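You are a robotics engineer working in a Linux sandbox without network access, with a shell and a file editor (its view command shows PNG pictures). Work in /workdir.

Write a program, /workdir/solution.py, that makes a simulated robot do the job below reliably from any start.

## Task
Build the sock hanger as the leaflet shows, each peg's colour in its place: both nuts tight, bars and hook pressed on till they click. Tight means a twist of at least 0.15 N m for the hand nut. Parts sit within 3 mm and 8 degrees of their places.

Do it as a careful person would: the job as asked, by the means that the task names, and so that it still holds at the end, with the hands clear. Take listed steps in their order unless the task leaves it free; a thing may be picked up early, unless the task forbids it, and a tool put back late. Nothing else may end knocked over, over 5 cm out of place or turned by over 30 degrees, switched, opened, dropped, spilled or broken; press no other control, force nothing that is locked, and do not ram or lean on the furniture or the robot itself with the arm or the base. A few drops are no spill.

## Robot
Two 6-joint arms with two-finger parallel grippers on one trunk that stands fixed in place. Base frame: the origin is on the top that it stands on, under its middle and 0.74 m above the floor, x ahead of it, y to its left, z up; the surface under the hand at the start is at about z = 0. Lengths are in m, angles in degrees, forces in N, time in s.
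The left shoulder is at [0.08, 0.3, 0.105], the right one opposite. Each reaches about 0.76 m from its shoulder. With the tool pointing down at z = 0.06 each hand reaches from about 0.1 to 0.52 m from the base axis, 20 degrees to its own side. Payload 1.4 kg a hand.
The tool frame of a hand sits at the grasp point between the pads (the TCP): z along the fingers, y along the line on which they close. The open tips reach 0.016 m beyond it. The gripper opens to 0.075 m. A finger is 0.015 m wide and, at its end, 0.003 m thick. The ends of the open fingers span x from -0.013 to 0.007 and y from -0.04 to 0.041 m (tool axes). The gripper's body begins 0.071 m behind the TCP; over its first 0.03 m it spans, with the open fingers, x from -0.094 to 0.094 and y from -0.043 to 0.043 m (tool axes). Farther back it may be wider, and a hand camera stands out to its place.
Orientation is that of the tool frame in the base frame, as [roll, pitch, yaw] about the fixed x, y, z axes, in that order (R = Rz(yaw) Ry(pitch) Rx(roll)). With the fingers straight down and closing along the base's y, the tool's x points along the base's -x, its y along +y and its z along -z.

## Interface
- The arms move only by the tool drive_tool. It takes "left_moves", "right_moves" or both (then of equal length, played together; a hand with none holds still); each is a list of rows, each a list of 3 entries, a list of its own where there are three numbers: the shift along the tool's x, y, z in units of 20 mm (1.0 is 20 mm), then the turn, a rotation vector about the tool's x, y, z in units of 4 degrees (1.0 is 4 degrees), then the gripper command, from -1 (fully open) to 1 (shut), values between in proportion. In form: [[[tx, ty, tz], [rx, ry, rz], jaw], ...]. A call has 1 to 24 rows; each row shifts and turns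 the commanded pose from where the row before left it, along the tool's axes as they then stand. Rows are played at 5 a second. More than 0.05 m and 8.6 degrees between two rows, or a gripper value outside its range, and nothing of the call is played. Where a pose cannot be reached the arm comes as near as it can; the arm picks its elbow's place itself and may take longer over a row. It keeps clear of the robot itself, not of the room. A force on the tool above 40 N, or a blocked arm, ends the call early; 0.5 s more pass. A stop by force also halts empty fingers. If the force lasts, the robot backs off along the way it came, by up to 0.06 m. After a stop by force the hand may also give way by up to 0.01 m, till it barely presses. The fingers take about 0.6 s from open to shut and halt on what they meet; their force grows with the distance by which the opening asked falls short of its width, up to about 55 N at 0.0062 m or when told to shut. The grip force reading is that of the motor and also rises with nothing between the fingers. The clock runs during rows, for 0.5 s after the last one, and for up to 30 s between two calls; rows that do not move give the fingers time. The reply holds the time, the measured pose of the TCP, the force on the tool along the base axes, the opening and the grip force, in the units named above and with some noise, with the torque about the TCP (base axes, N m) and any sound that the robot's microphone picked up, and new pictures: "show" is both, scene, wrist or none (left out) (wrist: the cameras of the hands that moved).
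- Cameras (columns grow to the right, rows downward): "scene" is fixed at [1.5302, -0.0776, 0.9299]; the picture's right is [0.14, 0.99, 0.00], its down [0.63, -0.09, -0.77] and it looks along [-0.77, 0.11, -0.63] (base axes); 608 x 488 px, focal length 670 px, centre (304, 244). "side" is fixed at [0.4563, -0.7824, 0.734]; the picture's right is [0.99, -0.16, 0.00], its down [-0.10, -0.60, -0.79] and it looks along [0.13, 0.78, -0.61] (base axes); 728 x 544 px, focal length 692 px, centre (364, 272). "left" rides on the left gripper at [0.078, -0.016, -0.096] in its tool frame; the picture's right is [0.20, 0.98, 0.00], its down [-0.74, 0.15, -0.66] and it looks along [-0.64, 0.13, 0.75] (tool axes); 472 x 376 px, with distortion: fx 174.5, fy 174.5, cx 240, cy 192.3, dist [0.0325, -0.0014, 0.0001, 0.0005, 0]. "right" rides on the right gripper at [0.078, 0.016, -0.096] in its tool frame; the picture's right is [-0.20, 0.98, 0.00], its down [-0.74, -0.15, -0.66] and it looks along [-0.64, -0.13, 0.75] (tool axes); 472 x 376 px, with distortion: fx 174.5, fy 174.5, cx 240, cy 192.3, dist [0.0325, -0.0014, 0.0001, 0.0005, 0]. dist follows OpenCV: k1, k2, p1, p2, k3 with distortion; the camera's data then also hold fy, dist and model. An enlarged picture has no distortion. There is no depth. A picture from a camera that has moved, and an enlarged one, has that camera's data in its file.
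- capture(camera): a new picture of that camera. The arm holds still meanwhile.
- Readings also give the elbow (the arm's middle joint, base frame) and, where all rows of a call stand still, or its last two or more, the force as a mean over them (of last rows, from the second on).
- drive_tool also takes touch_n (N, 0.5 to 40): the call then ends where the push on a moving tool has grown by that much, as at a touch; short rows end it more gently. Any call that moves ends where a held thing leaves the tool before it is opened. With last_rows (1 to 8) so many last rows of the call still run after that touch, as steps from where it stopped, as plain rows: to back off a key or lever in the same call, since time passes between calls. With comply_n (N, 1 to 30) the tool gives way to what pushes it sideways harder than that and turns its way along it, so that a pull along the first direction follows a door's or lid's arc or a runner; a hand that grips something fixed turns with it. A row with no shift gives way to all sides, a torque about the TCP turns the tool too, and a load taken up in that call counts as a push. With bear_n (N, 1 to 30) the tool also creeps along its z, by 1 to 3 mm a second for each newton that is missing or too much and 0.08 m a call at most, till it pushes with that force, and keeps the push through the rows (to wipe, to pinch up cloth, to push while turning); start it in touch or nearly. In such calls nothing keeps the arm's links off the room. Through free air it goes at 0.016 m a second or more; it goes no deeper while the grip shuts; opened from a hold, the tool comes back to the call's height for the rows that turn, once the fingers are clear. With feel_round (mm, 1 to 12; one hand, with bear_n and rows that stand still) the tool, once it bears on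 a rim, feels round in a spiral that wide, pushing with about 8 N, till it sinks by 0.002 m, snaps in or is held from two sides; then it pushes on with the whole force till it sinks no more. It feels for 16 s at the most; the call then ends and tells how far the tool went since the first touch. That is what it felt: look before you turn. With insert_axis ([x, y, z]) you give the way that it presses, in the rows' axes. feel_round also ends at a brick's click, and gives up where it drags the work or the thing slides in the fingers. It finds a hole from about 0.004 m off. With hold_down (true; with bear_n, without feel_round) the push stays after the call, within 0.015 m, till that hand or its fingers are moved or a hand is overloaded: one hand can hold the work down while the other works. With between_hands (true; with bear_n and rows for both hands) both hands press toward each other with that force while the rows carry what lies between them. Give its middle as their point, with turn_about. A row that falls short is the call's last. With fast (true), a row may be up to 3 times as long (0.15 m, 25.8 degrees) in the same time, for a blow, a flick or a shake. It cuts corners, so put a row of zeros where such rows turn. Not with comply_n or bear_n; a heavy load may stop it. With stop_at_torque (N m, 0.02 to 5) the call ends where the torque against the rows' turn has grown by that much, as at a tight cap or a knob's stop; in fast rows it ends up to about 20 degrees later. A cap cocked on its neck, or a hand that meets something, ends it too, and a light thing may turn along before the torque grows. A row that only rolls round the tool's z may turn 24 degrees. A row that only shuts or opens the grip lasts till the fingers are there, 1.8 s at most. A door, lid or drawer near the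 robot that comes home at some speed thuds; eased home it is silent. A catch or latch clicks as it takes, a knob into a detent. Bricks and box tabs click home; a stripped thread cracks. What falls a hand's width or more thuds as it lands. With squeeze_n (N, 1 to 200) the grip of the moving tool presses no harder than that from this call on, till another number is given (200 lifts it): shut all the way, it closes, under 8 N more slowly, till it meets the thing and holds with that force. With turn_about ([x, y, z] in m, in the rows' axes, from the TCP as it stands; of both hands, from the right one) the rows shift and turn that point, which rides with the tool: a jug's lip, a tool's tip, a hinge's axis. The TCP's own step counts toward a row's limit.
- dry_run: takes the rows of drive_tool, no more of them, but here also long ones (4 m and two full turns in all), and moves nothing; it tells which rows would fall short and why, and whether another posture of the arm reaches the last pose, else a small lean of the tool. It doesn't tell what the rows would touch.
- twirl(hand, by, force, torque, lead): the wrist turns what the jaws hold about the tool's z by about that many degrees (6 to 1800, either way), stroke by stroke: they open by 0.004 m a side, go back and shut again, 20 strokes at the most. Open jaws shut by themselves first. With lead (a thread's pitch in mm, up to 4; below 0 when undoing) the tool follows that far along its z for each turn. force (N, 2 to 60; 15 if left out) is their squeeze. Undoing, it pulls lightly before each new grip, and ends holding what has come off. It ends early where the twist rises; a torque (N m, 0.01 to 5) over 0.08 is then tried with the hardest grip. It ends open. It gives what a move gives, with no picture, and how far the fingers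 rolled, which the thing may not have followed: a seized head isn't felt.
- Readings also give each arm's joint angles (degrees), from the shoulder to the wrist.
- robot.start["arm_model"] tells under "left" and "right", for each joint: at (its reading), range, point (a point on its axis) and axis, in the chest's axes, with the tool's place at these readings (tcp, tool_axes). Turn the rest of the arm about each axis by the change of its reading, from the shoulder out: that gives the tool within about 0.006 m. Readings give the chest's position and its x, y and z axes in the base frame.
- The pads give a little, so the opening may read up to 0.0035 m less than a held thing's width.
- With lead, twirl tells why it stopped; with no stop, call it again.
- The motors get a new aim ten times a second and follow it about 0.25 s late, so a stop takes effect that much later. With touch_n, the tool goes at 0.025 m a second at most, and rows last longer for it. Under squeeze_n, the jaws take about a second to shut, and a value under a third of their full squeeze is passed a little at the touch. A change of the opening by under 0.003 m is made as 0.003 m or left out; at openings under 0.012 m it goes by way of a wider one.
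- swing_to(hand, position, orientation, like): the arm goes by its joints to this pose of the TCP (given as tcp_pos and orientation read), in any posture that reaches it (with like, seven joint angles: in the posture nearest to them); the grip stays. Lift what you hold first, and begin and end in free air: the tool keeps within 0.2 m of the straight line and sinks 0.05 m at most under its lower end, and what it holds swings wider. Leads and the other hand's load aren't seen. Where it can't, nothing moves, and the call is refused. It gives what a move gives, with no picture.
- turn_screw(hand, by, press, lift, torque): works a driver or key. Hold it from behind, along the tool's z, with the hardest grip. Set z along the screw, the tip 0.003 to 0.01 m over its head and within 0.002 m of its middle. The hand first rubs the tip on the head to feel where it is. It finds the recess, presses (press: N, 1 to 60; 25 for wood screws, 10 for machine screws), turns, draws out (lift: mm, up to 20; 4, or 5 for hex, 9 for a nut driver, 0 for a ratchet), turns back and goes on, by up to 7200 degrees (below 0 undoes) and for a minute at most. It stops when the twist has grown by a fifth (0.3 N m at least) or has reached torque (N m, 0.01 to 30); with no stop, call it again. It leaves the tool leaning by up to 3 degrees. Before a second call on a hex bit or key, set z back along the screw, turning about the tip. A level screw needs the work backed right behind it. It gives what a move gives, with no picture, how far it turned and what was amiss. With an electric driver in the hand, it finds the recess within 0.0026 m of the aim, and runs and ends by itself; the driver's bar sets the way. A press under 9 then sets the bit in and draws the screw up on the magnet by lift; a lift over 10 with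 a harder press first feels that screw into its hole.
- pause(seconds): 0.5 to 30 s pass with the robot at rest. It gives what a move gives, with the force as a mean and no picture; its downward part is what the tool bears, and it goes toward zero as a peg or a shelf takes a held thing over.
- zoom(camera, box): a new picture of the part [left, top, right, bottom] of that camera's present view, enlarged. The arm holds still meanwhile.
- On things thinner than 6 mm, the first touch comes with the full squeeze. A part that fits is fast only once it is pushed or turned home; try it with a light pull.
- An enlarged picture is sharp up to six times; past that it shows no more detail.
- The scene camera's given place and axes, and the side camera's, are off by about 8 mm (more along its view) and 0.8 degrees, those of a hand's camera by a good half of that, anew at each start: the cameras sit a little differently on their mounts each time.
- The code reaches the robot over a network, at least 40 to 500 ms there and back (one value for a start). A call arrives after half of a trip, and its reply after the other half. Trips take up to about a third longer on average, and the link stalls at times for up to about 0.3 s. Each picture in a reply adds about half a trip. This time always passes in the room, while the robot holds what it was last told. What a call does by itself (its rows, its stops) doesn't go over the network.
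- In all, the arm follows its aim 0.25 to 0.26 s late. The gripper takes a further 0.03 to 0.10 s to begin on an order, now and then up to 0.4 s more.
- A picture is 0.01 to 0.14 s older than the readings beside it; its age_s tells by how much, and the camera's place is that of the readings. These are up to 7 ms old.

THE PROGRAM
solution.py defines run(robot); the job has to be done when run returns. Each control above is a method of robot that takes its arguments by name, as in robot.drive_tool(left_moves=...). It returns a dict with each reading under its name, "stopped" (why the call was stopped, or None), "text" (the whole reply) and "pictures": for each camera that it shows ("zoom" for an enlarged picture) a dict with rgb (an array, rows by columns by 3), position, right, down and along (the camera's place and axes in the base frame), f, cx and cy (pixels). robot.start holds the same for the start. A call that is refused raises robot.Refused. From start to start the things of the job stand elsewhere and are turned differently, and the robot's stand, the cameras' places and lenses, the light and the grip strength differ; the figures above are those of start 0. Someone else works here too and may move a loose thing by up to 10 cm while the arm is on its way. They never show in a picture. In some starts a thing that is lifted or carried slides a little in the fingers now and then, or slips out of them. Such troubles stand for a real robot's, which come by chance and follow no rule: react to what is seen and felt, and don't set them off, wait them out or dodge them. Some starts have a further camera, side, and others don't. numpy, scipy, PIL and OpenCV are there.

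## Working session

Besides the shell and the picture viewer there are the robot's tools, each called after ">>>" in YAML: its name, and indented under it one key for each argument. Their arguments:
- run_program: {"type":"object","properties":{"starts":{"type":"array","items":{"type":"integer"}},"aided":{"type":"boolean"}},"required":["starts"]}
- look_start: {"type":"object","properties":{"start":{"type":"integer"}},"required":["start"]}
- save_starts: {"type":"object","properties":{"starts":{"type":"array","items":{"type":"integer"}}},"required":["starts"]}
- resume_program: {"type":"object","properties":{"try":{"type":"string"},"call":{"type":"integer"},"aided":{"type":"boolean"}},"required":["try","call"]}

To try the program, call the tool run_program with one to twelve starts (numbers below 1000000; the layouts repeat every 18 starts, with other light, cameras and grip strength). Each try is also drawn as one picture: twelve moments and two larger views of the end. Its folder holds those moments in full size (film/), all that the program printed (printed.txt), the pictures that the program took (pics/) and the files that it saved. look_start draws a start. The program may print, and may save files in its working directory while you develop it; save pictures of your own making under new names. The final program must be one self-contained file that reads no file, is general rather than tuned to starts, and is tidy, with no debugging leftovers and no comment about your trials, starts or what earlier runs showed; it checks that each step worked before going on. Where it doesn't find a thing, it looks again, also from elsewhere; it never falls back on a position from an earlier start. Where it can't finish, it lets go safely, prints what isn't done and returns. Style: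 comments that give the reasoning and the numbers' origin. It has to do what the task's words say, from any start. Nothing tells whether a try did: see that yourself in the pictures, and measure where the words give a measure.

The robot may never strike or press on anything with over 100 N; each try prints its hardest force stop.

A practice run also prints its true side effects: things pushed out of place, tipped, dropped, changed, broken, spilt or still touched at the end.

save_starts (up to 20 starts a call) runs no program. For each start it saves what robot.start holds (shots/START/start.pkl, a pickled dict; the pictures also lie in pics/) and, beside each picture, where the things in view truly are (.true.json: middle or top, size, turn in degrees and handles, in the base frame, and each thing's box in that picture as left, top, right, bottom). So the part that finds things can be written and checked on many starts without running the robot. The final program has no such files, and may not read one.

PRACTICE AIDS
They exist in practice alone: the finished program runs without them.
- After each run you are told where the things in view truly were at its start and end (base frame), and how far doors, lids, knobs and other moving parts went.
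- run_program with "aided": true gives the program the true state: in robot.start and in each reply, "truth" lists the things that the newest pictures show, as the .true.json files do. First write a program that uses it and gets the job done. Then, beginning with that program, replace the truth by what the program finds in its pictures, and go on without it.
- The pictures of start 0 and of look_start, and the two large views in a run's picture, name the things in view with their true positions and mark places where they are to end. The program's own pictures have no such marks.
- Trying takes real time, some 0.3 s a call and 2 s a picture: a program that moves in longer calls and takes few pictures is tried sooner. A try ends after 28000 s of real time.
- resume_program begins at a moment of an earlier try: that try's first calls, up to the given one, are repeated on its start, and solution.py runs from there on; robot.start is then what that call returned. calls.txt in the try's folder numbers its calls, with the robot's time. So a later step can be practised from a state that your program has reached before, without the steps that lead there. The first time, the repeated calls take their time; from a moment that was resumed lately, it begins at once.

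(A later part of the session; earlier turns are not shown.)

```bash
cd /workdir; cat src/30_vision.py src/40_kinematics.py
```

```text
# ---------------------------------------------------------------- fitting shapes to pictures

class Frame:
    """A pose that is known only so well (cov), perhaps riding on another frame."""

    def __init__(self, T, cov=None, parent=None, shape=None, name=''):
        self.T, self.cov, self.parent, self.shape, self.name = T, cov, parent, shape, name

    def world(self):
        return self.T if self.parent is None else self.parent.world() @ self.T

    def chain(self):
        return [self] + (self.parent.chain() if self.parent else [])


ROOM = Frame(np.eye(4))


def colour_features(rgb):
    """Log brightness and two chroma values; shading changes only the first."""
    rgb = np.asarray(rgb, np.float32) + 14  # the offset keeps the grain of dark areas small
    total = rgb.sum(-1)
    return np.stack([0.5 * np.log(total), 2.2 * (rgb[..., 0] - rgb[..., 2]) / total,
                     1.3 * (2 * rgb[..., 1] - rgb[..., 0] - rgb[..., 2]) / total], -1)


PAINT_FEATURES = colour_features(list(PAINT.values()))


def camera_pose(picture):
    axes = np.array([picture['right'], picture['down'], picture['along']], float).T
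    return pose(Rotation.from_matrix(axes).as_matrix(), picture['position'])


class View:
    """A picture without distortion, and the frame of the camera that took it."""

    def __init__(self, picture, eye):
        self.rgb, self.eye = np.asarray(picture['rgb']), eye
        self.f, self.centre = picture['f'], np.array([picture['cx'], picture['cy']]) - 0.5
        self.size = np.array(self.rgb.shape[1::-1])
        self.blurred, self.shades = {}, []

    def features(self, blur):
        if blur not in self.blurred:
            self.blurred[blur] = colour_features(cv2.GaussianBlur(self.rgb.astype(np.float32), (0, 0), blur))
        return self.blurred[blur]

    def pixels(self, points):
        local = apply(inv(self.eye.world()), points)
        return self.centre + self.f * local[..., :2] / np.maximum(local[..., 2:], 1e-3)

    def rays(self, pixels):
        flat = (np.asarray(pixels, float) - self.centre) / self.f
        return unit(np.concatenate([flat, np.ones_like(flat[..., :1])], -1)) @ self.eye.world()[:3, :3].T

    def shows(self, body):
        """Whether the ball round a body reaches into the picture."""
        x, y, z = apply(inv(self.eye.world()) @ body.world(), body.shape.middle)
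        low, high = -self.centre / self.f, (self.size - self.centre) / self.f
        inside = np.r_[(x, y) - low * z, high * z - (x, y)] / np.hypot(1, np.r_[low, high])
        return min(inside.min(), z) > -body.shape.radius

    def on_level(self, pixels, height):
        rays, origin = self.rays(pixels), self.eye.world()[:3, 3]
        return origin + rays * (height - origin[2]) / rays[..., 2:]


def first_hits(bodies, origin, rays, own=None, skip=None):
    distance, paint = np.full(len(rays), np.inf), np.full(len(rays), -1)
    for body in bodies:
        T = body.world()
        start = (origin - T[:3, 3]) @ T[:3, :3]
        to_middle = T[:3, :3] @ (body.shape.middle - start)
        beside = to_middle @ to_middle - np.maximum(rays @ to_middle, 0) ** 2
        near = np.nonzero(beside < body.shape.radius ** 2)[0]
        if len(near):
            d, p = body.shape.cast(start, rays[near] @ T[:3, :3], skip[near] if body is own else None)
            paint[near], distance[near] = np.where(d < distance[near], p, paint[near]), np.minimum(d, distance[near])
    return distance, paint


class Outline:
    """Points along those edges of a body that a view should show, with the colour step
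    that is to be expected across each."""

    def __init__(self, view, body, scene, spacing):
        self.view, self.body = view, body
        shape, to_body = body.shape, inv(body.world()) @ view.eye.world()
        eye, to_cam = to_body[:3, 3], inv(to_body)
        sight = (shape.a + shape.b) / 2 - eye
        front1, front2 = np.sum(shape.n1 * sight, 1) < 0, np.sum(shape.n2 * sight, 1) < 0
        edges = np.nonzero(shape.drawn & ((front1 != front2) | (front1 & shape.sharp)))[0]
        a, b = apply(to_cam, shape.a[edges]), apply(to_cam, shape.b[edges])

        # Cut the edges to the field of view, then space the points evenly in the picture.
        low, high = (4 - view.centre) / view.f, (view.size - 5 - view.centre) / view.f
        walls = np.array([[1, 0, -low[0]], [-1, 0, high[0]], [0, 1, -low[1]], [0, -1, high[1]], [0, 0, 1]]).T
        room_a, room_b = (p @ walls - [0, 0, 0, 0, 0.015] for p in (a, b))
        cut = room_a / np.where(room_a == room_b, 1e-12, room_a - room_b)
        t0, t1 = np.where(room_a < 0, cut, 0).max(1), np.where(room_b < 0, cut, 1).min(1)
        keep = (t0 < t1) & ~((room_a < 0) & (room_b < 0)).any(1)
        edges, a, b, t0, t1 = edges[keep], a[keep], b[keep], t0[keep], t1[keep]
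        a, b = a + t0[:, None] * (b - a), a + t1[:, None] * (b - a)
        length = view.f * np.linalg.norm(a[:, :2] / a[:, 2:] - b[:, :2] / b[:, 2:], axis=1)
        count = np.floor(length / spacing + (edges * 0.618) % 1).astype(int)
        which = np.repeat(np.arange(len(edges)), count)
        s = (np.arange(len(which)) - np.repeat(np.cumsum(count) - count, count) + 0.5) / count[which]
        s = s * a[which, 2] / (s * a[which, 2] + (1 - s) * b[which, 2])
        edge, t = edges[which], t0[which] + s * (t1 - t0)[which]

        # A rounded edge shows where the line of sight grazes it; a crease shows at its crest.
        run = shape.b[edge] - shape.a[edge]
        core = shape.a[edge] + t[:, None] * run
        crest = unit(shape.n1[edge] + shape.n2[edge])
        out = unit(np.cross(run, core - eye))
        out *= np.where(np.sum(out * crest, 1) < 0, -1, 1)[:, None]
        rim = (front1 != front2)[edge]
        bulge = np.where(rim[:, None], out, crest)
        local = core + shape.r[edge, None] * bulge
        sight = (local - eye) @ body.world()[:3, :3].T
        distance = np.linalg.norm(sight, axis=1)
        behind, paint = first_hits(scene, view.eye.world()[:3, 3], unit(sight), body, shape.owner[edge])
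        own = shape.paints[shape.owner[edge]]
        slack = 0.8 * MM + 1.5 * shape.r[edge]
        seen = (behind > distance - slack) & ~((behind < distance + slack) & (paint == own))

        # Shading can reverse a small step in brightness, but hardly a large one, nor one in hue.
        step = np.where((rim & (paint >= 0))[:, None], PAINT_FEATURES[paint] - PAINT_FEATURES[own], 0)
        step[:, 1:] = np.where((rim & (paint < 0))[:, None], -PAINT_FEATURES[own, 1:], step[:, 1:])
        hued = np.linalg.norm(step[:, 1:], axis=1) > 0.3
        step[:, 0] *= np.where(hued, 0.2, np.abs(step[:, 0]) > 0.3)
        step[~hued, 1:] = 0
        self.step = unit(step)[seen]
        self.plain = (rim & (paint != own))[seen]
        self.local, self.edge, self.t, self.bulge = local[seen], edge[seen], t[seen], bulge[seen]
        normal = (out @ to_cam[:3, :3].T)[seen]
        self.normal = unit(normal[:, :2])
        self.start = view.pixels(apply(body.world(), self.local))

    def offsets(self):
        """How far each point lies outside the place where it was drawn (pixels)."""
        return np.sum((self.view.pixels(apply(self.body.world(), self.local)) - self.start) * self.normal, 1)

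    def gradient(self):
        """The change of the offsets as the points move along the base axes."""
        eye = self.view.eye.world()
        cam = apply(inv(eye) @ self.body.world(), self.local)
        rate = np.c_[self.normal, -np.sum(self.normal * cam[:, :2], 1) / cam[:, 2]] * self.view.f / cam[:, 2:]
        return rate @ eye[:3, :3].T

    def jacobian(self, free):
        points, rate = apply(self.body.world(), self.local), self.gradient()
        out = np.zeros((len(points), 6 * len(free)))
        for i, frame in enumerate(free):
            sign = (frame in self.body.chain()) - (frame in self.view.eye.chain())
            if sign:
                T = frame.world()
                out[:, 6 * i:6 * i + 6] = sign * np.c_[rate @ T[:3, :3], np.cross(points - T[:3, 3], rate) @ T[:3, :3]]
        return out

    def profile(self, steps, pitch, blur):
        """How much the picture looks like each point's edge, at `steps` places to either side."""
        along = np.arange(-steps - 1, steps + 2) * pitch
        total = 0
        for aside in (-1.5, 0.0, 1.5):
            at = (self.start + aside * pitch * self.normal[:, ::-1] * (1, -1))[:, None] + along[:, None] * self.normal[:, None]
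            total = total + cv2.remap(self.view.features(blur), at.astype(np.float32), None, cv2.INTER_LINEAR,
                                      borderMode=cv2.BORDER_REPLICATE)
        slope = (total[:, 2:] - total[:, :-2]) * (blur + 0.7) / (6 * pitch)
        size = np.linalg.norm(slope, axis=2)
        agree = np.einsum('nsk,nk->ns', slope, self.step)
        known = self.step.any(1)[:, None]
        return np.where(known, np.clip(agree, 0, None) * 0.6 + 0.4 * size * (agree > 0), 0.6 * size)


def edge_score(strength):
    return strength / (strength + 0.04)  # a slope of 0.04 is a faint edge, some four times the grain


def edge_peaks(strength, pitch, most=4):
    """Places (pixels) and strengths of the best few edges in each profile."""
    mid, before, after = strength[:, 1:-1], strength[:, :-2], strength[:, 2:]
    peak = np.where((mid > before) & (mid >= after) & (mid > 0.012), mid, 0)
    best = np.argsort(-peak, 1)[:, :most]
    mid, before, after, peak = (np.take_along_axis(v, best, 1) for v in (mid, before, after, peak))
    fine = 0.5 * (before - after) / np.minimum(before - 2 * mid + after, -1e-9)
    return (best + 1 - strength.shape[1] // 2 + np.clip(fine, -0.5, 0.5)) * pitch, peak


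class Fit:
    """Moves the free frames, within their uncertainty, till the bodies' edges lie on edges
    in the views. `scene` is all that can hide them or lie behind them."""

    NOISE = 1.2  # pixels; more than an edge's scatter, since neighbouring points err alike

    def __init__(self, views, bodies, scene, free):
        self.views, self.bodies, self.scene, self.free = views, bodies, scene, free
        self.priors = [frame.T.copy() for frame in free]
        self.prior_cov = np.zeros((6 * len(free),) * 2)
        for i, frame in enumerate(free):
            self.prior_cov[6 * i:6 * i + 6, 6 * i:6 * i + 6] = frame.cov
        self.prior_info = np.linalg.inv(self.prior_cov)
        self.cov, self.outlines, self.matched = self.prior_cov, [], {}
        self.random = np.random.default_rng(0)

    def draw(self, spacing):
        drawn = []
        for view in self.views:
            scene = [body for body in self.scene + view.shades if view.shows(body)]
            drawn += [Outline(view, body, scene, spacing) for body in self.bodies if body in scene]
        self.outlines = [o for o in drawn if len(o.local)]
        return bool(self.outlines)

    def strayed(self):
        return np.concatenate([pose_step(prior, frame.T) for prior, frame in zip(self.priors, self.free)])

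    def move(self, step):
        for i, frame in enumerate(self.free):
            frame.T = step_pose(frame.T, step[6 * i:6 * i + 6])

    def jacobian(self):
        return np.concatenate([o.jacobian(self.free) for o in self.outlines])

    def search(self, scale):
        """Tries many poses at random and closes in on the best; this gets past wrong edges
        that would trap the refinement. Returns how widely it looked (pixels)."""
        if not self.draw(9):
            return 0.0
        J, cov = self.jacobian(), self.prior_cov * scale ** 2
        width = float(np.clip(3 * np.percentile(np.sqrt(np.sum(J @ cov * J, 1)), 80), 4, 90))
        pitch = max(1.0, width / 24)
        steps = int(width / pitch) + 2
        strength = np.concatenate([o.profile(steps, pitch, round(max(1.0, 0.7 * pitch), 1)) for o in self.outlines])
        some = self.random.permutation(len(J))[:500]
        J, score = (J[some] / pitch).astype(np.float32), edge_score(strength[some]).astype(np.float32)
        score -= score.mean(1, keepdims=True)
        score[:, [0, -1]] = 0
        mean, strayed, rows = np.zeros(len(cov)), self.strayed(), np.arange(len(J)) * score.shape[1]
        for soften in (3.0, 2.2, 1.6, 1.2, 0.9, 0.6, 0.4):
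            soft = cv2.GaussianBlur(score, (2 * int(3 * soften) + 3, 1), soften).ravel()
            trials = mean + self.random.standard_normal((1200, len(cov))) @ np.linalg.cholesky(cov).T
            at = np.clip(trials.astype(np.float32) @ J.T + steps + 0.5, 0, 2 * steps).astype(np.int32)
            far = np.sum((trials + strayed) @ self.prior_info * (trials + strayed), 1)
            best = trials[np.argsort(0.1 * far - soft[at + rows].sum(1))[:40]]
            mean, cov = best[:15].mean(0), 1.2 * np.cov(best.T) + 0.08 * cov
        self.move(mean)
        return width

    def refine(self, widths):
        """Least squares on the nearest likely edges, with an ever narrower idea of near."""
        self.matched = {}
        if not self.draw(6):
            return
        steps = int(2.5 * widths[0]) + 2
        place, strength = edge_peaks(np.concatenate([o.profile(steps, 1.0, 0.9) for o in self.outlines]), 1.0)
        merit = edge_score(strength) * np.sqrt(strength / np.maximum(strength[:, :1], 1e-9))
        rows = np.arange(len(place))
        for width in widths:
            J = self.jacobian()
            miss = place - np.concatenate([o.offsets() for o in self.outlines])[:, None]
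            likely = merit * np.exp(-0.5 * (miss / width) ** 2)
            pick = likely.argmax(1)
            miss, weight = miss[rows, pick], likely[rows, pick] / self.NOISE ** 2
            self.cov = np.linalg.inv(J.T * weight @ J + self.prior_info)
            self.move(self.cov @ (J.T @ (weight * miss) - self.prior_info @ self.strayed()))
        found = np.split((np.abs(miss) < 1.5) & (strength[rows, pick] > 0.02),
                         np.cumsum([len(o.local) for o in self.outlines])[:-1])
        self.matched = {(o.view, o.body): hit[o.plain] for o, hit in zip(self.outlines, found)}

    def solve(self, tries=1):
        """Further tries start from poses drawn at random, and the one that finds most edges counts."""
        results = []
        for attempt in range(tries):
            if attempt:
                self.undo()
                self.move(np.linalg.cholesky(self.prior_cov) @ self.random.standard_normal(len(self.prior_cov)))
            scale = 1.0
            while self.search(scale) > 14 and scale > 0.05:
                scale *= 0.35
            self.refine((4, 3, 2.5, 2))
            self.refine((2, 1.5, 1.2, 1, 1))
            results.append((self.rating(), [frame.T for frame in self.free], self.cov, self.matched))
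        _, Ts, self.cov, self.matched = best_of(results)
        for frame, T in zip(self.free, Ts):
            frame.T = T
        return self

    def support(self, body=None, view=None):
        """Which share of the expected outline was found, and how many points that is of."""
        hits = [hit for (v, b), hit in self.matched.items() if body in (None, b) and view in (None, v)]
        hits = np.concatenate(hits) if hits else np.zeros(0)
        return (float(hits.mean()) if len(hits) else 0.0), len(hits)

    def rating(self):
        support, count = self.support()
        return support * count / (count + 15)

    def shows(self, body=None, least=0.4, view=None):
        """Whether enough of an outline was found; the fewer its points, the less they tell against it."""
        support, count = self.support(body, view)
        return support > least - 1 / math.sqrt(count + 1)

    def agrees(self):
        """A right fit finds 0.6 to 0.9 of the outlines in each view, and a wrong one 0.45 at most."""
        return all(self.shows(least=0.55, view=view) for view in self.views)

    def cov_of(self, frame):
        i = 6 * self.free.index(frame)
        return self.cov[i:i + 6, i:i + 6]

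    def undo(self):
        for frame, prior in zip(self.free, self.priors):
            frame.T = prior.copy()



# ---------------------------------------------------------------- kinematics

# Link lengths (m), worked out from the joint axes in arm_model.
SHOULDER, UPPER_ARM, FOREARM, WRIST = 0.02, 0.264, 0.25224, 0.0739
FOREARM_BEND = 13.76 * DEG
TCP_FROM_WRIST = np.array([0.044, 0.0, 0.1664])


def turns(axis, angles):
    """Rotation matrices about x, y or z (0, 1, 2) for an array of angles."""
    out = np.zeros(np.shape(angles) + (3, 3))
    i, j = (axis + 1) % 3, (axis + 2) % 3
    out[..., axis, axis] = 1
    out[..., i, i] = out[..., j, j] = np.cos(angles)
    out[..., j, i], out[..., i, j] = np.sin(angles), -np.sin(angles)
    return out


def poses(rot, pos):
    rot, pos = np.asarray(rot), np.asarray(pos, float)
    out = np.zeros(np.broadcast_shapes(rot.shape[:-2], pos.shape[:-1]) + (4, 4))
    out[..., :3, :3], out[..., :3, 3], out[..., 3, 3] = rot, pos, 1
    return out


def pointing(heading, tilt, roll=0.0):
    """Tool axes for fingers that lean out of the vertical by `tilt`, toward `heading`."""
    return turns(2, heading) @ turns(1, np.pi - np.asarray(tilt)) @ turns(2, roll)


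class Kinematics:
    """Joint vectors hold the six real joints (radians): swing, shoulder, elbow, wrist pitch,
    wrist yaw and roll, signed alike for both arms. All methods take batches."""

    REAL = [0, 1, 3, 4, 5, 6]
    ZERO = np.array([0, 0, 0, 0, 90, 0])

    def __init__(self, model, chest):
        mirror = np.sign(model['axis'][0][2])
        self.signs = np.array([mirror, 1, 1, 1, mirror, mirror])
        self.base = np.add(chest, [*model['point'][0][:2], model['point'][1][2]]).round(3)
        self.low, self.high = np.sort([self.from_reading(side) for side in np.transpose(model['range'])], 0)

    def from_reading(self, angles):
        return (np.asarray(angles, float)[self.REAL] - self.ZERO) * self.signs * DEG

    def to_reading(self, q):
        return np.insert(q / DEG * self.signs + self.ZERO, 2, 0.0).tolist()

    def chain(self, q):
        """The tool's pose, a point on each joint's axis, and each axis."""
        q = np.moveaxis(np.asarray(q, float), -1, 0)
        swing = turns(2, q[0])
        links = [swing @ turns(1, a) for a in (q[1], q[1] + q[2] - FOREARM_BEND, q[1] + q[2] + q[3])]
        points = [self.base + 0 * swing[..., 0], self.base + SHOULDER * swing[..., 0]]
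        for link, length in zip(links, (UPPER_ARM, FOREARM, WRIST)):
            points.append(points[-1] + length * link[..., 2])
        rot = links[2] @ turns(0, q[4]) @ turns(2, q[5])
        axes = [swing[..., 2]] + 3 * [swing[..., 1]] + [links[2][..., 0], rot[..., 2]]
        return poses(rot, points[-1] + rot @ TCP_FROM_WRIST), np.stack(points + points[-1:], -2), np.stack(axes, -2)

    def tool(self, q):
        return self.chain(q)[0]

    def jacobian(self, q, point=None):
        """Shift of a point on the tool (the TCP if left out) and turn, per radian of each joint."""
        T, points, axes = self.chain(q)
        return np.r_[np.cross(axes, (T[:3, 3] if point is None else point) - points).T, axes.T]

    def joints(self, T):
        """The elbow-up posture for a tool pose; NaN where the arm is too short."""
        rot = T[..., :3, :3]
        wrist = T[..., :3, 3] - rot @ TCP_FROM_WRIST - self.base
        swing = np.arctan2(wrist[..., 1], wrist[..., 0])
        rot = turns(2, -swing) @ rot
        pitch = np.arctan2(rot[..., 0, 2], rot[..., 2, 2]) % (2 * math.pi)
        yaw, roll = -np.arcsin(np.clip(rot[..., 1, 2], -1, 1)), np.arctan2(rot[..., 1, 0], rot[..., 1, 1])
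        out = np.hypot(wrist[..., 0], wrist[..., 1]) - SHOULDER - WRIST * np.sin(pitch)
        up = wrist[..., 2] - WRIST * np.cos(pitch)
        cosine = (out ** 2 + up ** 2 - UPPER_ARM ** 2 - FOREARM ** 2) / (2 * UPPER_ARM * FOREARM)
        bend = np.arccos(np.where(np.abs(cosine) < 1, cosine, np.nan))
        shoulder = np.arctan2(out, up) - np.arctan2(FOREARM * np.sin(bend), UPPER_ARM + FOREARM * np.cos(bend))
        elbow = bend + FOREARM_BEND
        return np.stack([swing, shoulder, elbow, pitch - shoulder - elbow, yaw, roll], -1)

    def margin(self, q):
        """How far the nearest joint is from its stop, a straight elbow counted as one (radians)."""
        room = np.minimum(np.minimum(q - self.low, self.high - q).min(-1), q[..., 2] - FOREARM_BEND - 12 * DEG)
        return np.nan_to_num(room, nan=-1.0)
```

```bash
cd /workdir; cat src/50_things.py src/60_arm.py
```

```text
# ---------------------------------------------------------------- the things and the hand

# All sizes are in mm, measured on enlarged pictures. In the frames of the tray (the mat with
# its wooden holders) and of the spine, x runs along the spine, from the racks to the rails.
SPINE_TOP, MAT_TOP, RACK_TOP, RAIL_TOP = 88, 8, 76, 20
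TENONS, STUD, SPINE_EYE, BAR_EYE, BEAM = (80, 135), 38, 170.1, 81.8, 14
TENON_HEIGHT, STUD_HEIGHT, PLATE, COLUMN_TOP, POST_TOP = 10, 24, 7, 46, 59
PEG_LENGTH, PEG_HEAD, NUT_HEIGHT = 58, 15, 22
RACK_ROWS, RACK_PITCH = (-228, -272), 46
COLOURS = ('blue', 'yellow', 'red')  # the pegs go by these names


def eye(x, y, z, wall, paint):
    return [box(x, (y[0], y[0] + wall), z, paint, 0.7), box(x, (y[1] - wall, y[1]), z, paint, 0.7),
            box((x[0], x[0] + wall), y, z, paint, 0.7), box((x[1] - wall, x[1]), y, z, paint, 0.7)]


def hole(x, z, radius):
    return rod((x, 0, z - 0.1), (x, 0, z + 0.02), radius, 'hole', lines='outline')


def tray_shape():
    solids = [box(about(0, 740), about(0, 255), (-3, MAT_TOP), 'mat', 3.5),
              box((-600, 470), (-450, 190), (-5, 0), 'table', lines='none')]
    for side in (-1, 1):
        block = about(side * 107.5, 16.2)
        solids += [box(block, about(0, 40.2), (MAT_TOP, SPINE_TOP - BEAM), 'wood', 0.5),
                   box(block, (10.35, 20.1), (71, 84), 'wood', 0.5), box(block, (-20.1, -10.35), (71, 84), 'wood', 0.5),
                   box((211.7, 358), about(side * 45, 10.6), (MAT_TOP, RAIL_TOP), 'wood', 0.5)]
        solids += [box(about(x, 20), (side * 118, side * 109.8), (MAT_TOP, 74), 'wood', 0.5) for x in RACK_ROWS]
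    return Shape(solids + [box(about(x, 20.2), about(0, 236), (68, RACK_TOP), 'wood', 0.5) for x in RACK_ROWS])


def spine_shape():
    solids = [box(about(0, 323), about(0, 20.6), (-BEAM, 0), 'white', 1.9)]
    for side in (-1, 1):
        solids += eye(about(side * SPINE_EYE, 19.4), about(0, 25.4), (-BEAM, 0), 3.7, 'white')
        x = side * STUD
        solids += [rod((x, 0, 0), (x, 0, 22.2), 2.9, 'brass'), rod((x, 0, 22.2), (x, 0, STUD_HEIGHT), 2.9, 'brass', 2)]
        for x in side * np.array(TENONS):
            solids += [box(about(x, 8), about(0, 8), (-1, 8), 'white', lines='outline'),
                       taper(about(x, 8), about(0, 8), 8, about(x, 6.3), about(0, 6.3), TENON_HEIGHT, 'white')]
    return Shape(solids)


def bar_shape():
    solids = [box(about(0, 12.9), about(0, 140), (0, BEAM), 'teal', 1.6),
              box(about(0, 17), about(0, 16.3), (0, BEAM), 'teal', 0.7)]
    for side in (-1, 1):
        solids += eye(about(0, 19.7), about(side * BAR_EYE, 25.7), (0, BEAM), 4, 'teal')
    return Shape(solids)


def peg_shape(paint):
    widths = [(17.3, 0), (17.3, 16.7), (11.4, 34.8), (13.15, 42.2), (7.65, PEG_LENGTH)]
    return Shape([box(about(0, 13.7), about(0, 23.6), (0, PEG_HEAD), paint, 1.8)] +
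                 [taper(about(0, 10.3), about(0, w0), -z0, about(0, 10.3), about(0, w1), -z1, paint)
                  for (w0, z0), (w1, z1) in zip(widths, widths[1:])])


def nut_shape():
    return Shape([rod((0, 0, 0), (0, 0, 7), 7.1, 'steel'), rod((0, 0, 7), (0, 0, 21), 11, 'orange', sides=24),
                  rod((0, 0, 21), (0, 0, NUT_HEIGHT), 11, 'orange', 10.2, sides=24), hole(0, NUT_HEIGHT, 3)])


def post_shape():
    return Shape([box(about(0, 100), about(0, 22.2), (0, PLATE), 'grey', 0.5),
                  rod((0, 0, PLATE), (0, 0, COLUMN_TOP), 7.5, 'grey'), rod((0, 0, COLUMN_TOP), (0, 0, 57.5), 5, 'grey'),
                  rod((0, 0, 57.5), (0, 0, POST_TOP), 5, 'grey', 4.1), hole(-STUD, PLATE, 3.4), hole(STUD, PLATE, 3.4)])


def hook_shape():
    bend = [(19.2 * math.cos(a), 0, 58.4 + 19.2 * math.sin(a)) for a in np.linspace(239.5, -21, 11) * DEG]
    wire = [(0, 0, 20.5), (0, 0, 33.2)] + bend
    return Shape([rod((0, 0, 0), (0, 0, 20.5), 11, 'white')] +
                 [rod(a, b, 4, 'white', sides=12, lines='outline') for a, b in zip(wire, wire[1:])])


# The leaflet's frame lies under the middle of its front edge, with y to the reader.
LEAFLET_WIDTH, LEAFLET_SLOPE, LEAFLET_DEPTH, BOARD = 423, 301, 191, 3
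LEAFLET_BOARD = pose(rot_x(30 * DEG), (0, 0, 4 * MM))


def leaflet_shape():
    board = box(about(0, LEAFLET_WIDTH), (-BOARD, 0), (0, LEAFLET_SLOPE), 'paper')
    return Shape([Solid(*np.split(apply(LEAFLET_BOARD, board.corners), 2), 'paper', lines='outline'),
                  box(about(0, 420), (-LEAFLET_DEPTH, -3), (0, 4), 'paper', lines='outline'),
                  *(taper(about(x, 3), (-182, -4), 4, about(x, 3), about(-117, 3), 196, 'paper', 'none') for x in (-130, 130))])


SHAPES = {'tray': tray_shape(), 'spine': spine_shape(), 'bar': bar_shape(), 'nut': nut_shape(),
          'post': post_shape(), 'hook': hook_shape(), 'leaflet': leaflet_shape(),
          **{paint: peg_shape(paint) for paint in COLOURS}}
SKINS = {name: shape.skin(0.03 if name == 'leaflet' else 0.008) for name, shape in SHAPES.items() if name != 'tray'}

# Sections of a finger along the tool's z: z, both ends in x, inner and outer face from the pad.
FINGER = [(13, -5.2, 6, 0.1, 2.1), (11, -7.3, 6.4, 0.2, 2.4), (-3, -19.8, 6.4, 0.4, 4.6),
          (-17, -32.5, 6.6, 1.2, 7.7), (-31, -44.5, 6.5, 2, 13.9), (-45, -61.6, 7, 3.3, 19.6),
          (-58, -95, 5, 4, 28), (-69, -95, 5, 4, 28)]
TIP, FULL_OPENING = 16, 75 * MM  # the tips touch things a little beyond where they are seen to end


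def finger_shape(side):
    rings = [np.array(oblong((x0, x1), (side * y0, side * y1), z)) * MM for z, x0, x1, y0, y1 in FINGER]
    return Shape([Solid(a, b, 'black', lines='outline' if b[0, 2] > -50 * MM else 'none')
                  for a, b in zip(rings, rings[1:])])


def palm_shape(mount):
    """The gripper's body, and the camera on its stalk: a 20 mm cube just behind the lens."""
    cube = box(about(0, 21), about(0, 21), about(-15.5, 21), 'black').corners
    return Shape([box((-95, 7), about(0, 90), (-88, -67), 'black', lines='none'),
                  rod((-44, 0, -88), (-44, 0, -195), 28.2, 'black', lines='outline'),
                  rod((-20, 0, -116), apply(mount, cube.mean(0)) / MM, 6, 'clear', sides=4, lines='none'),
                  Solid(*np.split(apply(mount, cube), 2), 'clear', lines='none')])


FINGER_SHAPES = {side: finger_shape(side) for side in (-1, 1)}
FINGER_SKINS = {side: np.r_[FINGER_SHAPES[side].skin(11 * MM),
                            np.array([(x, side * y, TIP) for x in (-5, 6) for y in (0, 3)]) * MM] for side in (-1, 1)}

# The arm's three links and its foot as round bars, and the post between the arms.
LINK_RADIUS = 0.046
LINK_SHAPES = [Shape([rod((0, 0, -30), (0, 0, length / MM + 30), LINK_RADIUS / MM, 'white', sides=8, lines='none')])
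               for length in (UPPER_ARM, FOREARM, WRIST)]
FOOT_SHAPE = Shape([rod((0, 0, -105), (0, 0, 0), 42, 'black', sides=8, lines='none'),
                    box(about(0, 70.6), about(0, 200), (-105, -103), 'black', lines='outline'),
                    box(about(0, 76), about(0, 204), (-105, -35), 'clear', lines='none')])
TRUNK_SHAPE = Shape([rod((0, 0, z0), (0, 0, z1), r0, 'black', r1, sides=12, lines='none')
                     for z0, z1, r0, r1 in ((0, 50, 51, 51), (50, 115, 46, 27), (115, 900, 22, 22))])


# ---------------------------------------------------------------- the arms

class Trouble(Exception):
    """A step did not work out."""


class Camera:
    def __init__(self, name, picture, frame):
        self.name, self.frame = name, frame
        self.f, self.centre = picture['f'], np.array([picture['cx'], picture['cy']])
        self.size = np.array(np.shape(picture['rgb'])[1::-1])

    def box_round(self, points):
        """The part of the picture that holds these points, in the picture's own shape."""
        local = apply(inv(self.frame.world()), points)
        pixels = np.clip(self.centre + self.f * local[:, :2] / np.maximum(local[:, 2:], 0.01), 0, self.size)
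        half = self.size / 2 * np.clip(np.max(np.ptp(pixels, axis=0) / self.size), 1 / 6, 1)
        middle = np.clip((pixels.min(0) + pixels.max(0)) / 2, half, self.size - half)
        return [int(round(v)) for v in (*(middle - half), *(middle + half))]


class Arm:
    """Joint vectors come in three kinds: as aimed (`aim`), as read (`q`), and as they truly are.
    Friction parts the first two; offsets, sag and play part the last two."""

    STIFFNESS = np.array([80, 80, 80, 10, 10, 10])  # N m a radian, from pressing on the mat
    MASSES = np.array([1.3, 0.85, 0.8, 0.8])  # kg, rough: the three links and the hand
    # How far a joint's aim is ahead of it, when it comes to rest going back and going forth.
    LAG = np.array([[-0.25, -1.3, -0.7, -0.64, -0.37, -0.25], [0.25, 0.75, 0.42, 0.22, 0.31, 0.25]]) * DEG
    BAND = (LAG[1] - LAG[0]) / 2
    SCATTER = np.array([0.1, 0.13, 0.4, 0.38, 0.1, 0.1]) * DEG  # how much that differs from move to move
    BASE, OFFSET, SAG, SLACK, PLAY = (slice(i, i + 6) for i in range(0, 30, 6))
    SLACK_SIZE = np.array([0.135, 0.01, 0.01, 0.01, 0.06, 0.05]) * DEG  # weight takes it up in the middle joints
    PLAY_SIZE = np.array([0.1, 0.15, 0.2, 0.3, 0.25, 0.25]) * DEG
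    ERROR_SIZES = np.r_[np.array([14, 8, 4]) * MM, np.array([0.4, 0.5, 1]) * DEG, np.array([0.5, 0.7, 0.7, 3, 1.8, 2.8]) * DEG,
                        np.array([0.01, 0.1, 0.15, 0.8, 0.8, 0.8]) * DEG, 0.5 * SLACK_SIZE, PLAY_SIZE]

    def __init__(self, robot, side):
        start, self.robot, self.side = robot.start, robot, side
        self.kin = Kinematics(start['arm_model'][side], start['chest position'])
        if side == 'right':
            self.kin.low[0] = -48 * DEG  # any farther, the hand is past the table's edge, among things that aren't mapped
        self.errors, self.slack = np.zeros(30), np.zeros(6)
        self.errors[self.SLACK] = self.SLACK_SIZE
        self.errors[self.SAG] = np.array([0, 0.1, 0.15, 0.6, 0.6, 0.6]) * DEG
        self.lag, self.lag_var = self.LAG.copy(), np.tile(0.3 * self.BAND, (2, 1)) ** 2

        self.hand = Frame(self.tool_reading(start), name=side)
        self.told_mount = inv(self.hand.T) @ camera_pose(start['pictures'][side])
        self.camera = Camera(side, start['pictures'][side], Frame(self.told_mount.copy(), spread(5, 0.5), self.hand))
        self.palm = Frame(np.eye(4), None, self.hand, palm_shape(self.told_mount), 'palm')
        self.palm_skin = self.palm.shape.skin(16 * MM)
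        self.fingers = [Frame(np.eye(4), None, self.hand, FINGER_SHAPES[s], 'finger') for s in (-1, 1)]
        self.links = [Frame(np.eye(4), shape=shape, name='link') for shape in LINK_SHAPES]
        self.foot = Frame(shift(*self.kin.base), shape=FOOT_SHAPE, name='foot')
        self.aim, self.jaw, self.load, self.held = None, -1.0, None, 0.0
        self.bear()

        # The hand is degrees off its reading; yet pointing down straight ahead, its tips are off by millimetres only.
        self.q = self.seen_at = self.kin.joints(self.hand.T) * (0, 1, 1, 1, 0, 0)
        cov, rates = np.diag(self.ERROR_SIZES ** 2), self.error_rates()[:3]
        self.cov = self.first_cov = cov - cov @ rates.T @ np.linalg.solve(rates @ cov @ rates.T + (7 * MM) ** 2 * np.eye(3), rates @ cov)
        self.strayed = 0.0
        self.read(start)

    def bodies(self):
        return [self.palm] + self.fingers + self.links

    # --- where the hand truly is

    def bear(self, force=(0, 0, 0), point=(0, 0, 0)):
        """From now on the joints are aimed so as to stand a force (base axes) at a point of the tool."""
        self.outer = np.array(force, float), np.array(point, float)

    def outer_torques(self, q):
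        force, point = self.outer
        return force @ self.kin.jacobian(q, apply(self.kin.tool(q), point))[:3]

    def strength(self, q, point):
        """How hard a point of the tool can press down. A joint that is aimed 23 degrees past its place
        counts as blocked, and the robot stops at 40 N, which its reading reaches some newtons early."""
        levers = self.kin.jacobian(q, apply(self.kin.tool(q), point))[2]
        return min(34.0, 20 * DEG / np.abs(levers / self.STIFFNESS).max())

    def torques(self, q):
        T, points, axes = self.kin.chain(q)
        centres = np.r_[(points[1:4] + points[2:5]) / 2, [apply(T, (-0.035, 0, -0.1))]]
        weights = np.einsum('jk,jmk->jm', axes, np.cross(centres - points[:, None], -9.81 * UP)) * self.MASSES
        return np.sum(weights * (np.arange(4) >= np.array([0, 0, 1, 2, 3, 3])[:, None]), 1) + self.outer_torques(q)

    def bend(self, q, way=0):
        """True joints less read ones. In its gear's slack a joint lags the way that it last went."""
        return (self.errors[self.OFFSET] + self.errors[self.PLAY] + self.errors[self.SAG] * self.torques(q)
                - self.errors[self.SLACK] * np.where(way, way, self.slack))

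    def base(self):
        return step_pose(shift(*self.kin.base), self.errors[self.BASE]) @ shift(*-self.kin.base)

    def joints(self, tools=None):
        """True joints for true tool poses (the present one if left out)."""
        return self.kin.joints(inv(self.base()) @ (self.hand.T if tools is None else tools))

    def reading_for(self, true, way=0):
        return true - self.bend(true - self.bend(self.q), way)

    def error_rates(self):
        """How the hand moves, along its own axes, with each of the errors."""
        true = self.q + self.bend(self.q)
        T, J = self.kin.tool(true), self.kin.jacobian(true)
        base = np.eye(6)
        base[:3, 3:] = np.cross(np.eye(3), T[:3, 3] - self.kin.base).T
        return np.kron(np.eye(2), T[:3, :3].T) @ np.c_[base, J, J * self.torques(self.q), -J * self.slack, J]

    def set_joints(self, q):
        # What the other errors leave over holds for some 20 degrees round the posture of the last look.
        strayed = max(self.strayed, np.abs(q - self.seen_at).max())
        scale = np.ones(30)
        scale[self.PLAY] = kept = math.exp((self.strayed - strayed) / (20 * DEG))
        moved = np.abs(q - self.q).max() > 0.1 * DEG
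        self.errors, self.cov, self.strayed = self.errors * scale, self.cov * np.outer(scale, scale), strayed
        self.cov[self.PLAY, self.PLAY] += np.diag(self.PLAY_SIZE ** 2) * (1 - kept ** 2 + 0.04 * moved)
        self.slack = np.clip(self.slack + (q - self.q) / self.SLACK_SIZE, -1, 1)
        self.q = q
        self.place()

    def place(self):
        T, points, axes = self.kin.chain(self.q + self.bend(self.q))
        H = self.error_rates()
        self.hand.T, self.hand.cov = self.base() @ T, H @ self.cov @ H.T + spread(0.05, 0.02)
        for link, a, b in zip(self.links, points[1:], points[2:]):
            link.T = self.base() @ pose(np.c_[np.cross(axes[1], unit(b - a)), axes[1], unit(b - a)], a)

    def learn_place(self, before, cov):
        """Takes a fitted pose of the hand (it was thought at `before`) into the errors."""
        gain = self.cov @ self.error_rates().T @ np.linalg.inv(self.hand.cov)
        fitted = self.hand.T
        self.cov = self.cov - gain @ (self.hand.cov - cov) @ gain.T
        self.errors = self.errors + gain @ pose_step(before, fitted)
        self.place()
        self.errors[self.PLAY] += np.nan_to_num(self.joints(fitted) - self.joints())
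        self.seen_at, self.strayed = self.q, 0.0
        self.place()

    def trust(self, cov):
        self.cov = cov
        self.place()

    def tool_reading(self, reply):
        angles = Rotation.from_euler('xyz', reply[self.side + '_orientation'], degrees=True)
        return pose(angles.as_matrix(), reply[self.side + '_tcp_pos'])

    def read(self, reply):
        # The tool's pose is told ten times finer than the joint angles are.
        q = self.kin.joints(self.tool_reading(reply))
        told = self.kin.from_reading(reply[self.side + '_joint angles'])
        self.set_joints(q if np.all(np.abs(q - told) < 0.5 * DEG) else told)
        self.width, self.force = reply[self.side + '_grip_width'], np.array(reply[self.side + '_wrist_force'])
        self.torque = np.array(reply[self.side + '_wrist_torque'])
        for finger, side in zip(self.fingers, (-1, 1)):
            finger.T = shift(y=side * self.width / 2)

    # --- the arm as an obstacle

    def skin(self, opening):
        return np.concatenate([self.palm_skin] + [FINGER_SKINS[s] + (0, s * opening / 2, 0) for s in (-1, 1)])

    def layout(self, joints):
        """Tool poses, and points along the links, for a batch of true joints."""
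        tools, points, _ = self.kin.chain(joints)
        parts = np.linspace(0, 1, 6)[:, None, None, None]
        along = points[:, 1:4] + parts * (points[:, 2:5] - points[:, 1:4])
        return self.base() @ tools, apply(self.base(), np.moveaxis(along, 0, 1).reshape(len(tools), -1, 3))

    # --- moving

    def aim_for(self, q, way=0):
        """The aim that brings the readings to q, for joints that come moving this way (-1, 0 or 1)."""
        back, forth = self.lag
        return q + (back + forth + way * (forth - back)) / 2 - self.outer_torques(q) / self.STIFFNESS

    def learn_lag(self, before, way):
        """Each joint that was sent one way shows how far it trails that way (a Kalman filter for each)."""
        self.lag_var += min(1.0, 0.003 + np.abs(self.q - before).max() / (60 * DEG)) * (0.15 * self.BAND) ** 2
        if self.aim is not None:
            gain = self.lag_var / (self.lag_var + self.SCATTER ** 2) * (np.array([[-1], [1]]) == way)
            miss = np.clip(self.aim - self.aim_for(self.q, way), -3 * self.SCATTER, 3 * self.SCATTER)
            self.lag = np.clip(self.lag + gain * miss, self.LAG - self.BAND, self.LAG + self.BAND)
            self.lag_var *= 1 - gain

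    def swing(self, aim):
        """Sets the joints' aim outright, whatever it was before."""
        T = self.kin.tool(aim)
        reply = self.robot.swing_to(hand=self.side, position=T[:3, 3].tolist(), like=self.kin.to_reading(aim),
                                    orientation=Rotation.from_matrix(T[:3, :3]).as_euler('xyz', degrees=True).tolist())
        self.aim = aim
        return self.took(reply)

    def regain_aim(self):
        """Rows start from the aim, so a lost one is set anew; failing that, it is close to the readings."""
        if self.aim is None:
            with contextlib.suppress(self.robot.Refused):
                self.swing(self.aim_for(self.q))
        if self.aim is None:
            self.aim = self.aim_for(self.q)

    def took(self, reply):
        self.read(reply)
        if reply['stopped'] or any(key.startswith(self.side + ' hand out of reach') for key in reply):
            self.aim = None  # the robot has changed the aim, and doesn't tell to what
        if self.load is not None and ('left the tool' in str(reply['stopped']) or self.width < min(2 * MM, self.held - MM)):
            part, self.load = self.load, None
            part.T, part.parent = part.world(), ROOM
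            self.bear()
            raise Trouble(f'the {part.name} slipped from the fingers')
        return reply

    def nudge(self, T, free=True):
        """One step to a tool pose, each joint aimed past its mark by what friction holds back.
        A joint that is right already is aimed at its place, where friction keeps it."""
        true = self.joints(T)
        if self.kin.margin(true) < -6 * DEG:
            raise Trouble(f'out of the {self.side} arm\'s reach')
        before, step = self.q, self.reading_for(true) - self.q
        way = np.sign(step) * (np.abs(step) > 0.3 * self.SCATTER)
        try:
            reply = self.swing(self.aim_for(self.reading_for(true, way), way))
        except self.robot.Refused as refusal:
            raise Trouble(f'the {self.side} arm would not move ({refusal})')
        self.learn_lag(before, way * free)
        return reply

    def settle(self, T, within=1.5 * MM, tries=6):
        """Nudges till the TCP is this close to a pose along each axis; every step scatters a little."""
        for _ in range(tries):
            turn = np.linalg.norm(pose_step(self.hand.T, T)[3:])
            if np.all(np.abs(T[:3, 3] - self.hand.T[:3, 3]) < within) and turn < 1.5 * DEG:
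                break
            self.nudge(T)

    def play(self, aims, **options):
        """Plays joint aims as rows; an aim that is the present one holds still."""
        self.regain_aim()
        aims = list(aims)
        while True:
            tools = self.kin.tool(np.array([self.aim] + aims))
            steps = [np.round(pose_step(a, b), 9) for a, b in zip(tools, tools[1:])]
            long = [np.linalg.norm(s[:3]) > 0.049 or np.linalg.norm(s[3:]) > 8.5 * DEG for s in steps]
            if not any(long):
                break
            i = long.index(True)
            aims.insert(i, (([self.aim] + aims)[i] + aims[i]) / 2)
        rows = [[(s[:3] / 0.02).tolist(), (s[3:] / (4 * DEG)).tolist(), float(self.jaw)] for s in steps]
        for first in range(0, len(rows), 24):
            reply = self.robot.drive_tool(**{self.side + '_moves': rows[first:first + 24]}, **options)
            self.aim = aims[:first + 24][-1]
            self.took(reply)
            if self.aim is None:
                break
        return reply

    def follow(self, path, pace=1.0, free=True, **options):
        """Goes along a dense path of true joints, easing in and out."""
        tools = self.kin.tool(path)
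        steps = np.array([pose_step(a, b) for a, b in zip(tools, tools[1:])])
        cost = np.maximum(np.linalg.norm(steps[:, :3], axis=1) / 0.038, np.linalg.norm(steps[:, 3:], axis=1) / (6.5 * DEG))
        done = np.r_[0, np.cumsum(np.maximum(cost, np.abs(np.diff(path, axis=0)).max(1) / (9 * DEG)) + 1e-9)] / pace
        count = 2
        while True:
            speed = np.minimum(1, np.minimum(0.45 * np.arange(1, count + 1), 0.3 * np.arange(count, 0, -1)))
            if speed.sum() >= done[-1]:
                break
            count += 1
        marks = np.cumsum(speed) / speed.sum() * done[-1]
        before, way, aims = self.q, np.zeros(6), []
        stuck = before
        for true in np.transpose([np.interp(marks, done, column) for column in path.T]):
            want = self.reading_for(true)
            way = np.where(np.abs(want - stuck) > 0.15 * DEG, np.sign(want - stuck), way)
            stuck = np.where(np.abs(want - stuck) > 0.15 * DEG, want, stuck)
            aims.append(np.clip(self.aim_for(self.reading_for(true, way), way), self.kin.low, self.kin.high))
        reply = self.play(aims, **options)
        self.slack = np.where(way, way, self.slack)
        self.place()
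        self.learn_lag(before, way * free)
        return reply

    def line(self, A, B):
        """True joints along the straight way between two tool poses."""
        step = pose_step(A, B)
        count = int(max(np.linalg.norm(step[:3]) / 0.012, np.linalg.norm(step[3:]) / (3 * DEG))) + 2
        return self.joints(np.array([step_pose(A, part * step) for part in np.linspace(0, 1, count)]))

    def slide(self, T, pace=0.6, **options):
        path = self.line(self.hand.T, T)
        if self.kin.margin(path).min() < -6 * DEG:
            raise Trouble(f'out of the {self.side} arm\'s reach')
        return self.follow(path, pace, **options)

    def set_jaws(self, opening, squeeze=None):
        self.jaw = float(np.clip(1 - 2 * opening / FULL_OPENING, -1, 1))
        self.regain_aim()
        return self.play([self.aim], **({'squeeze_n': squeeze} if squeeze else {}))
```

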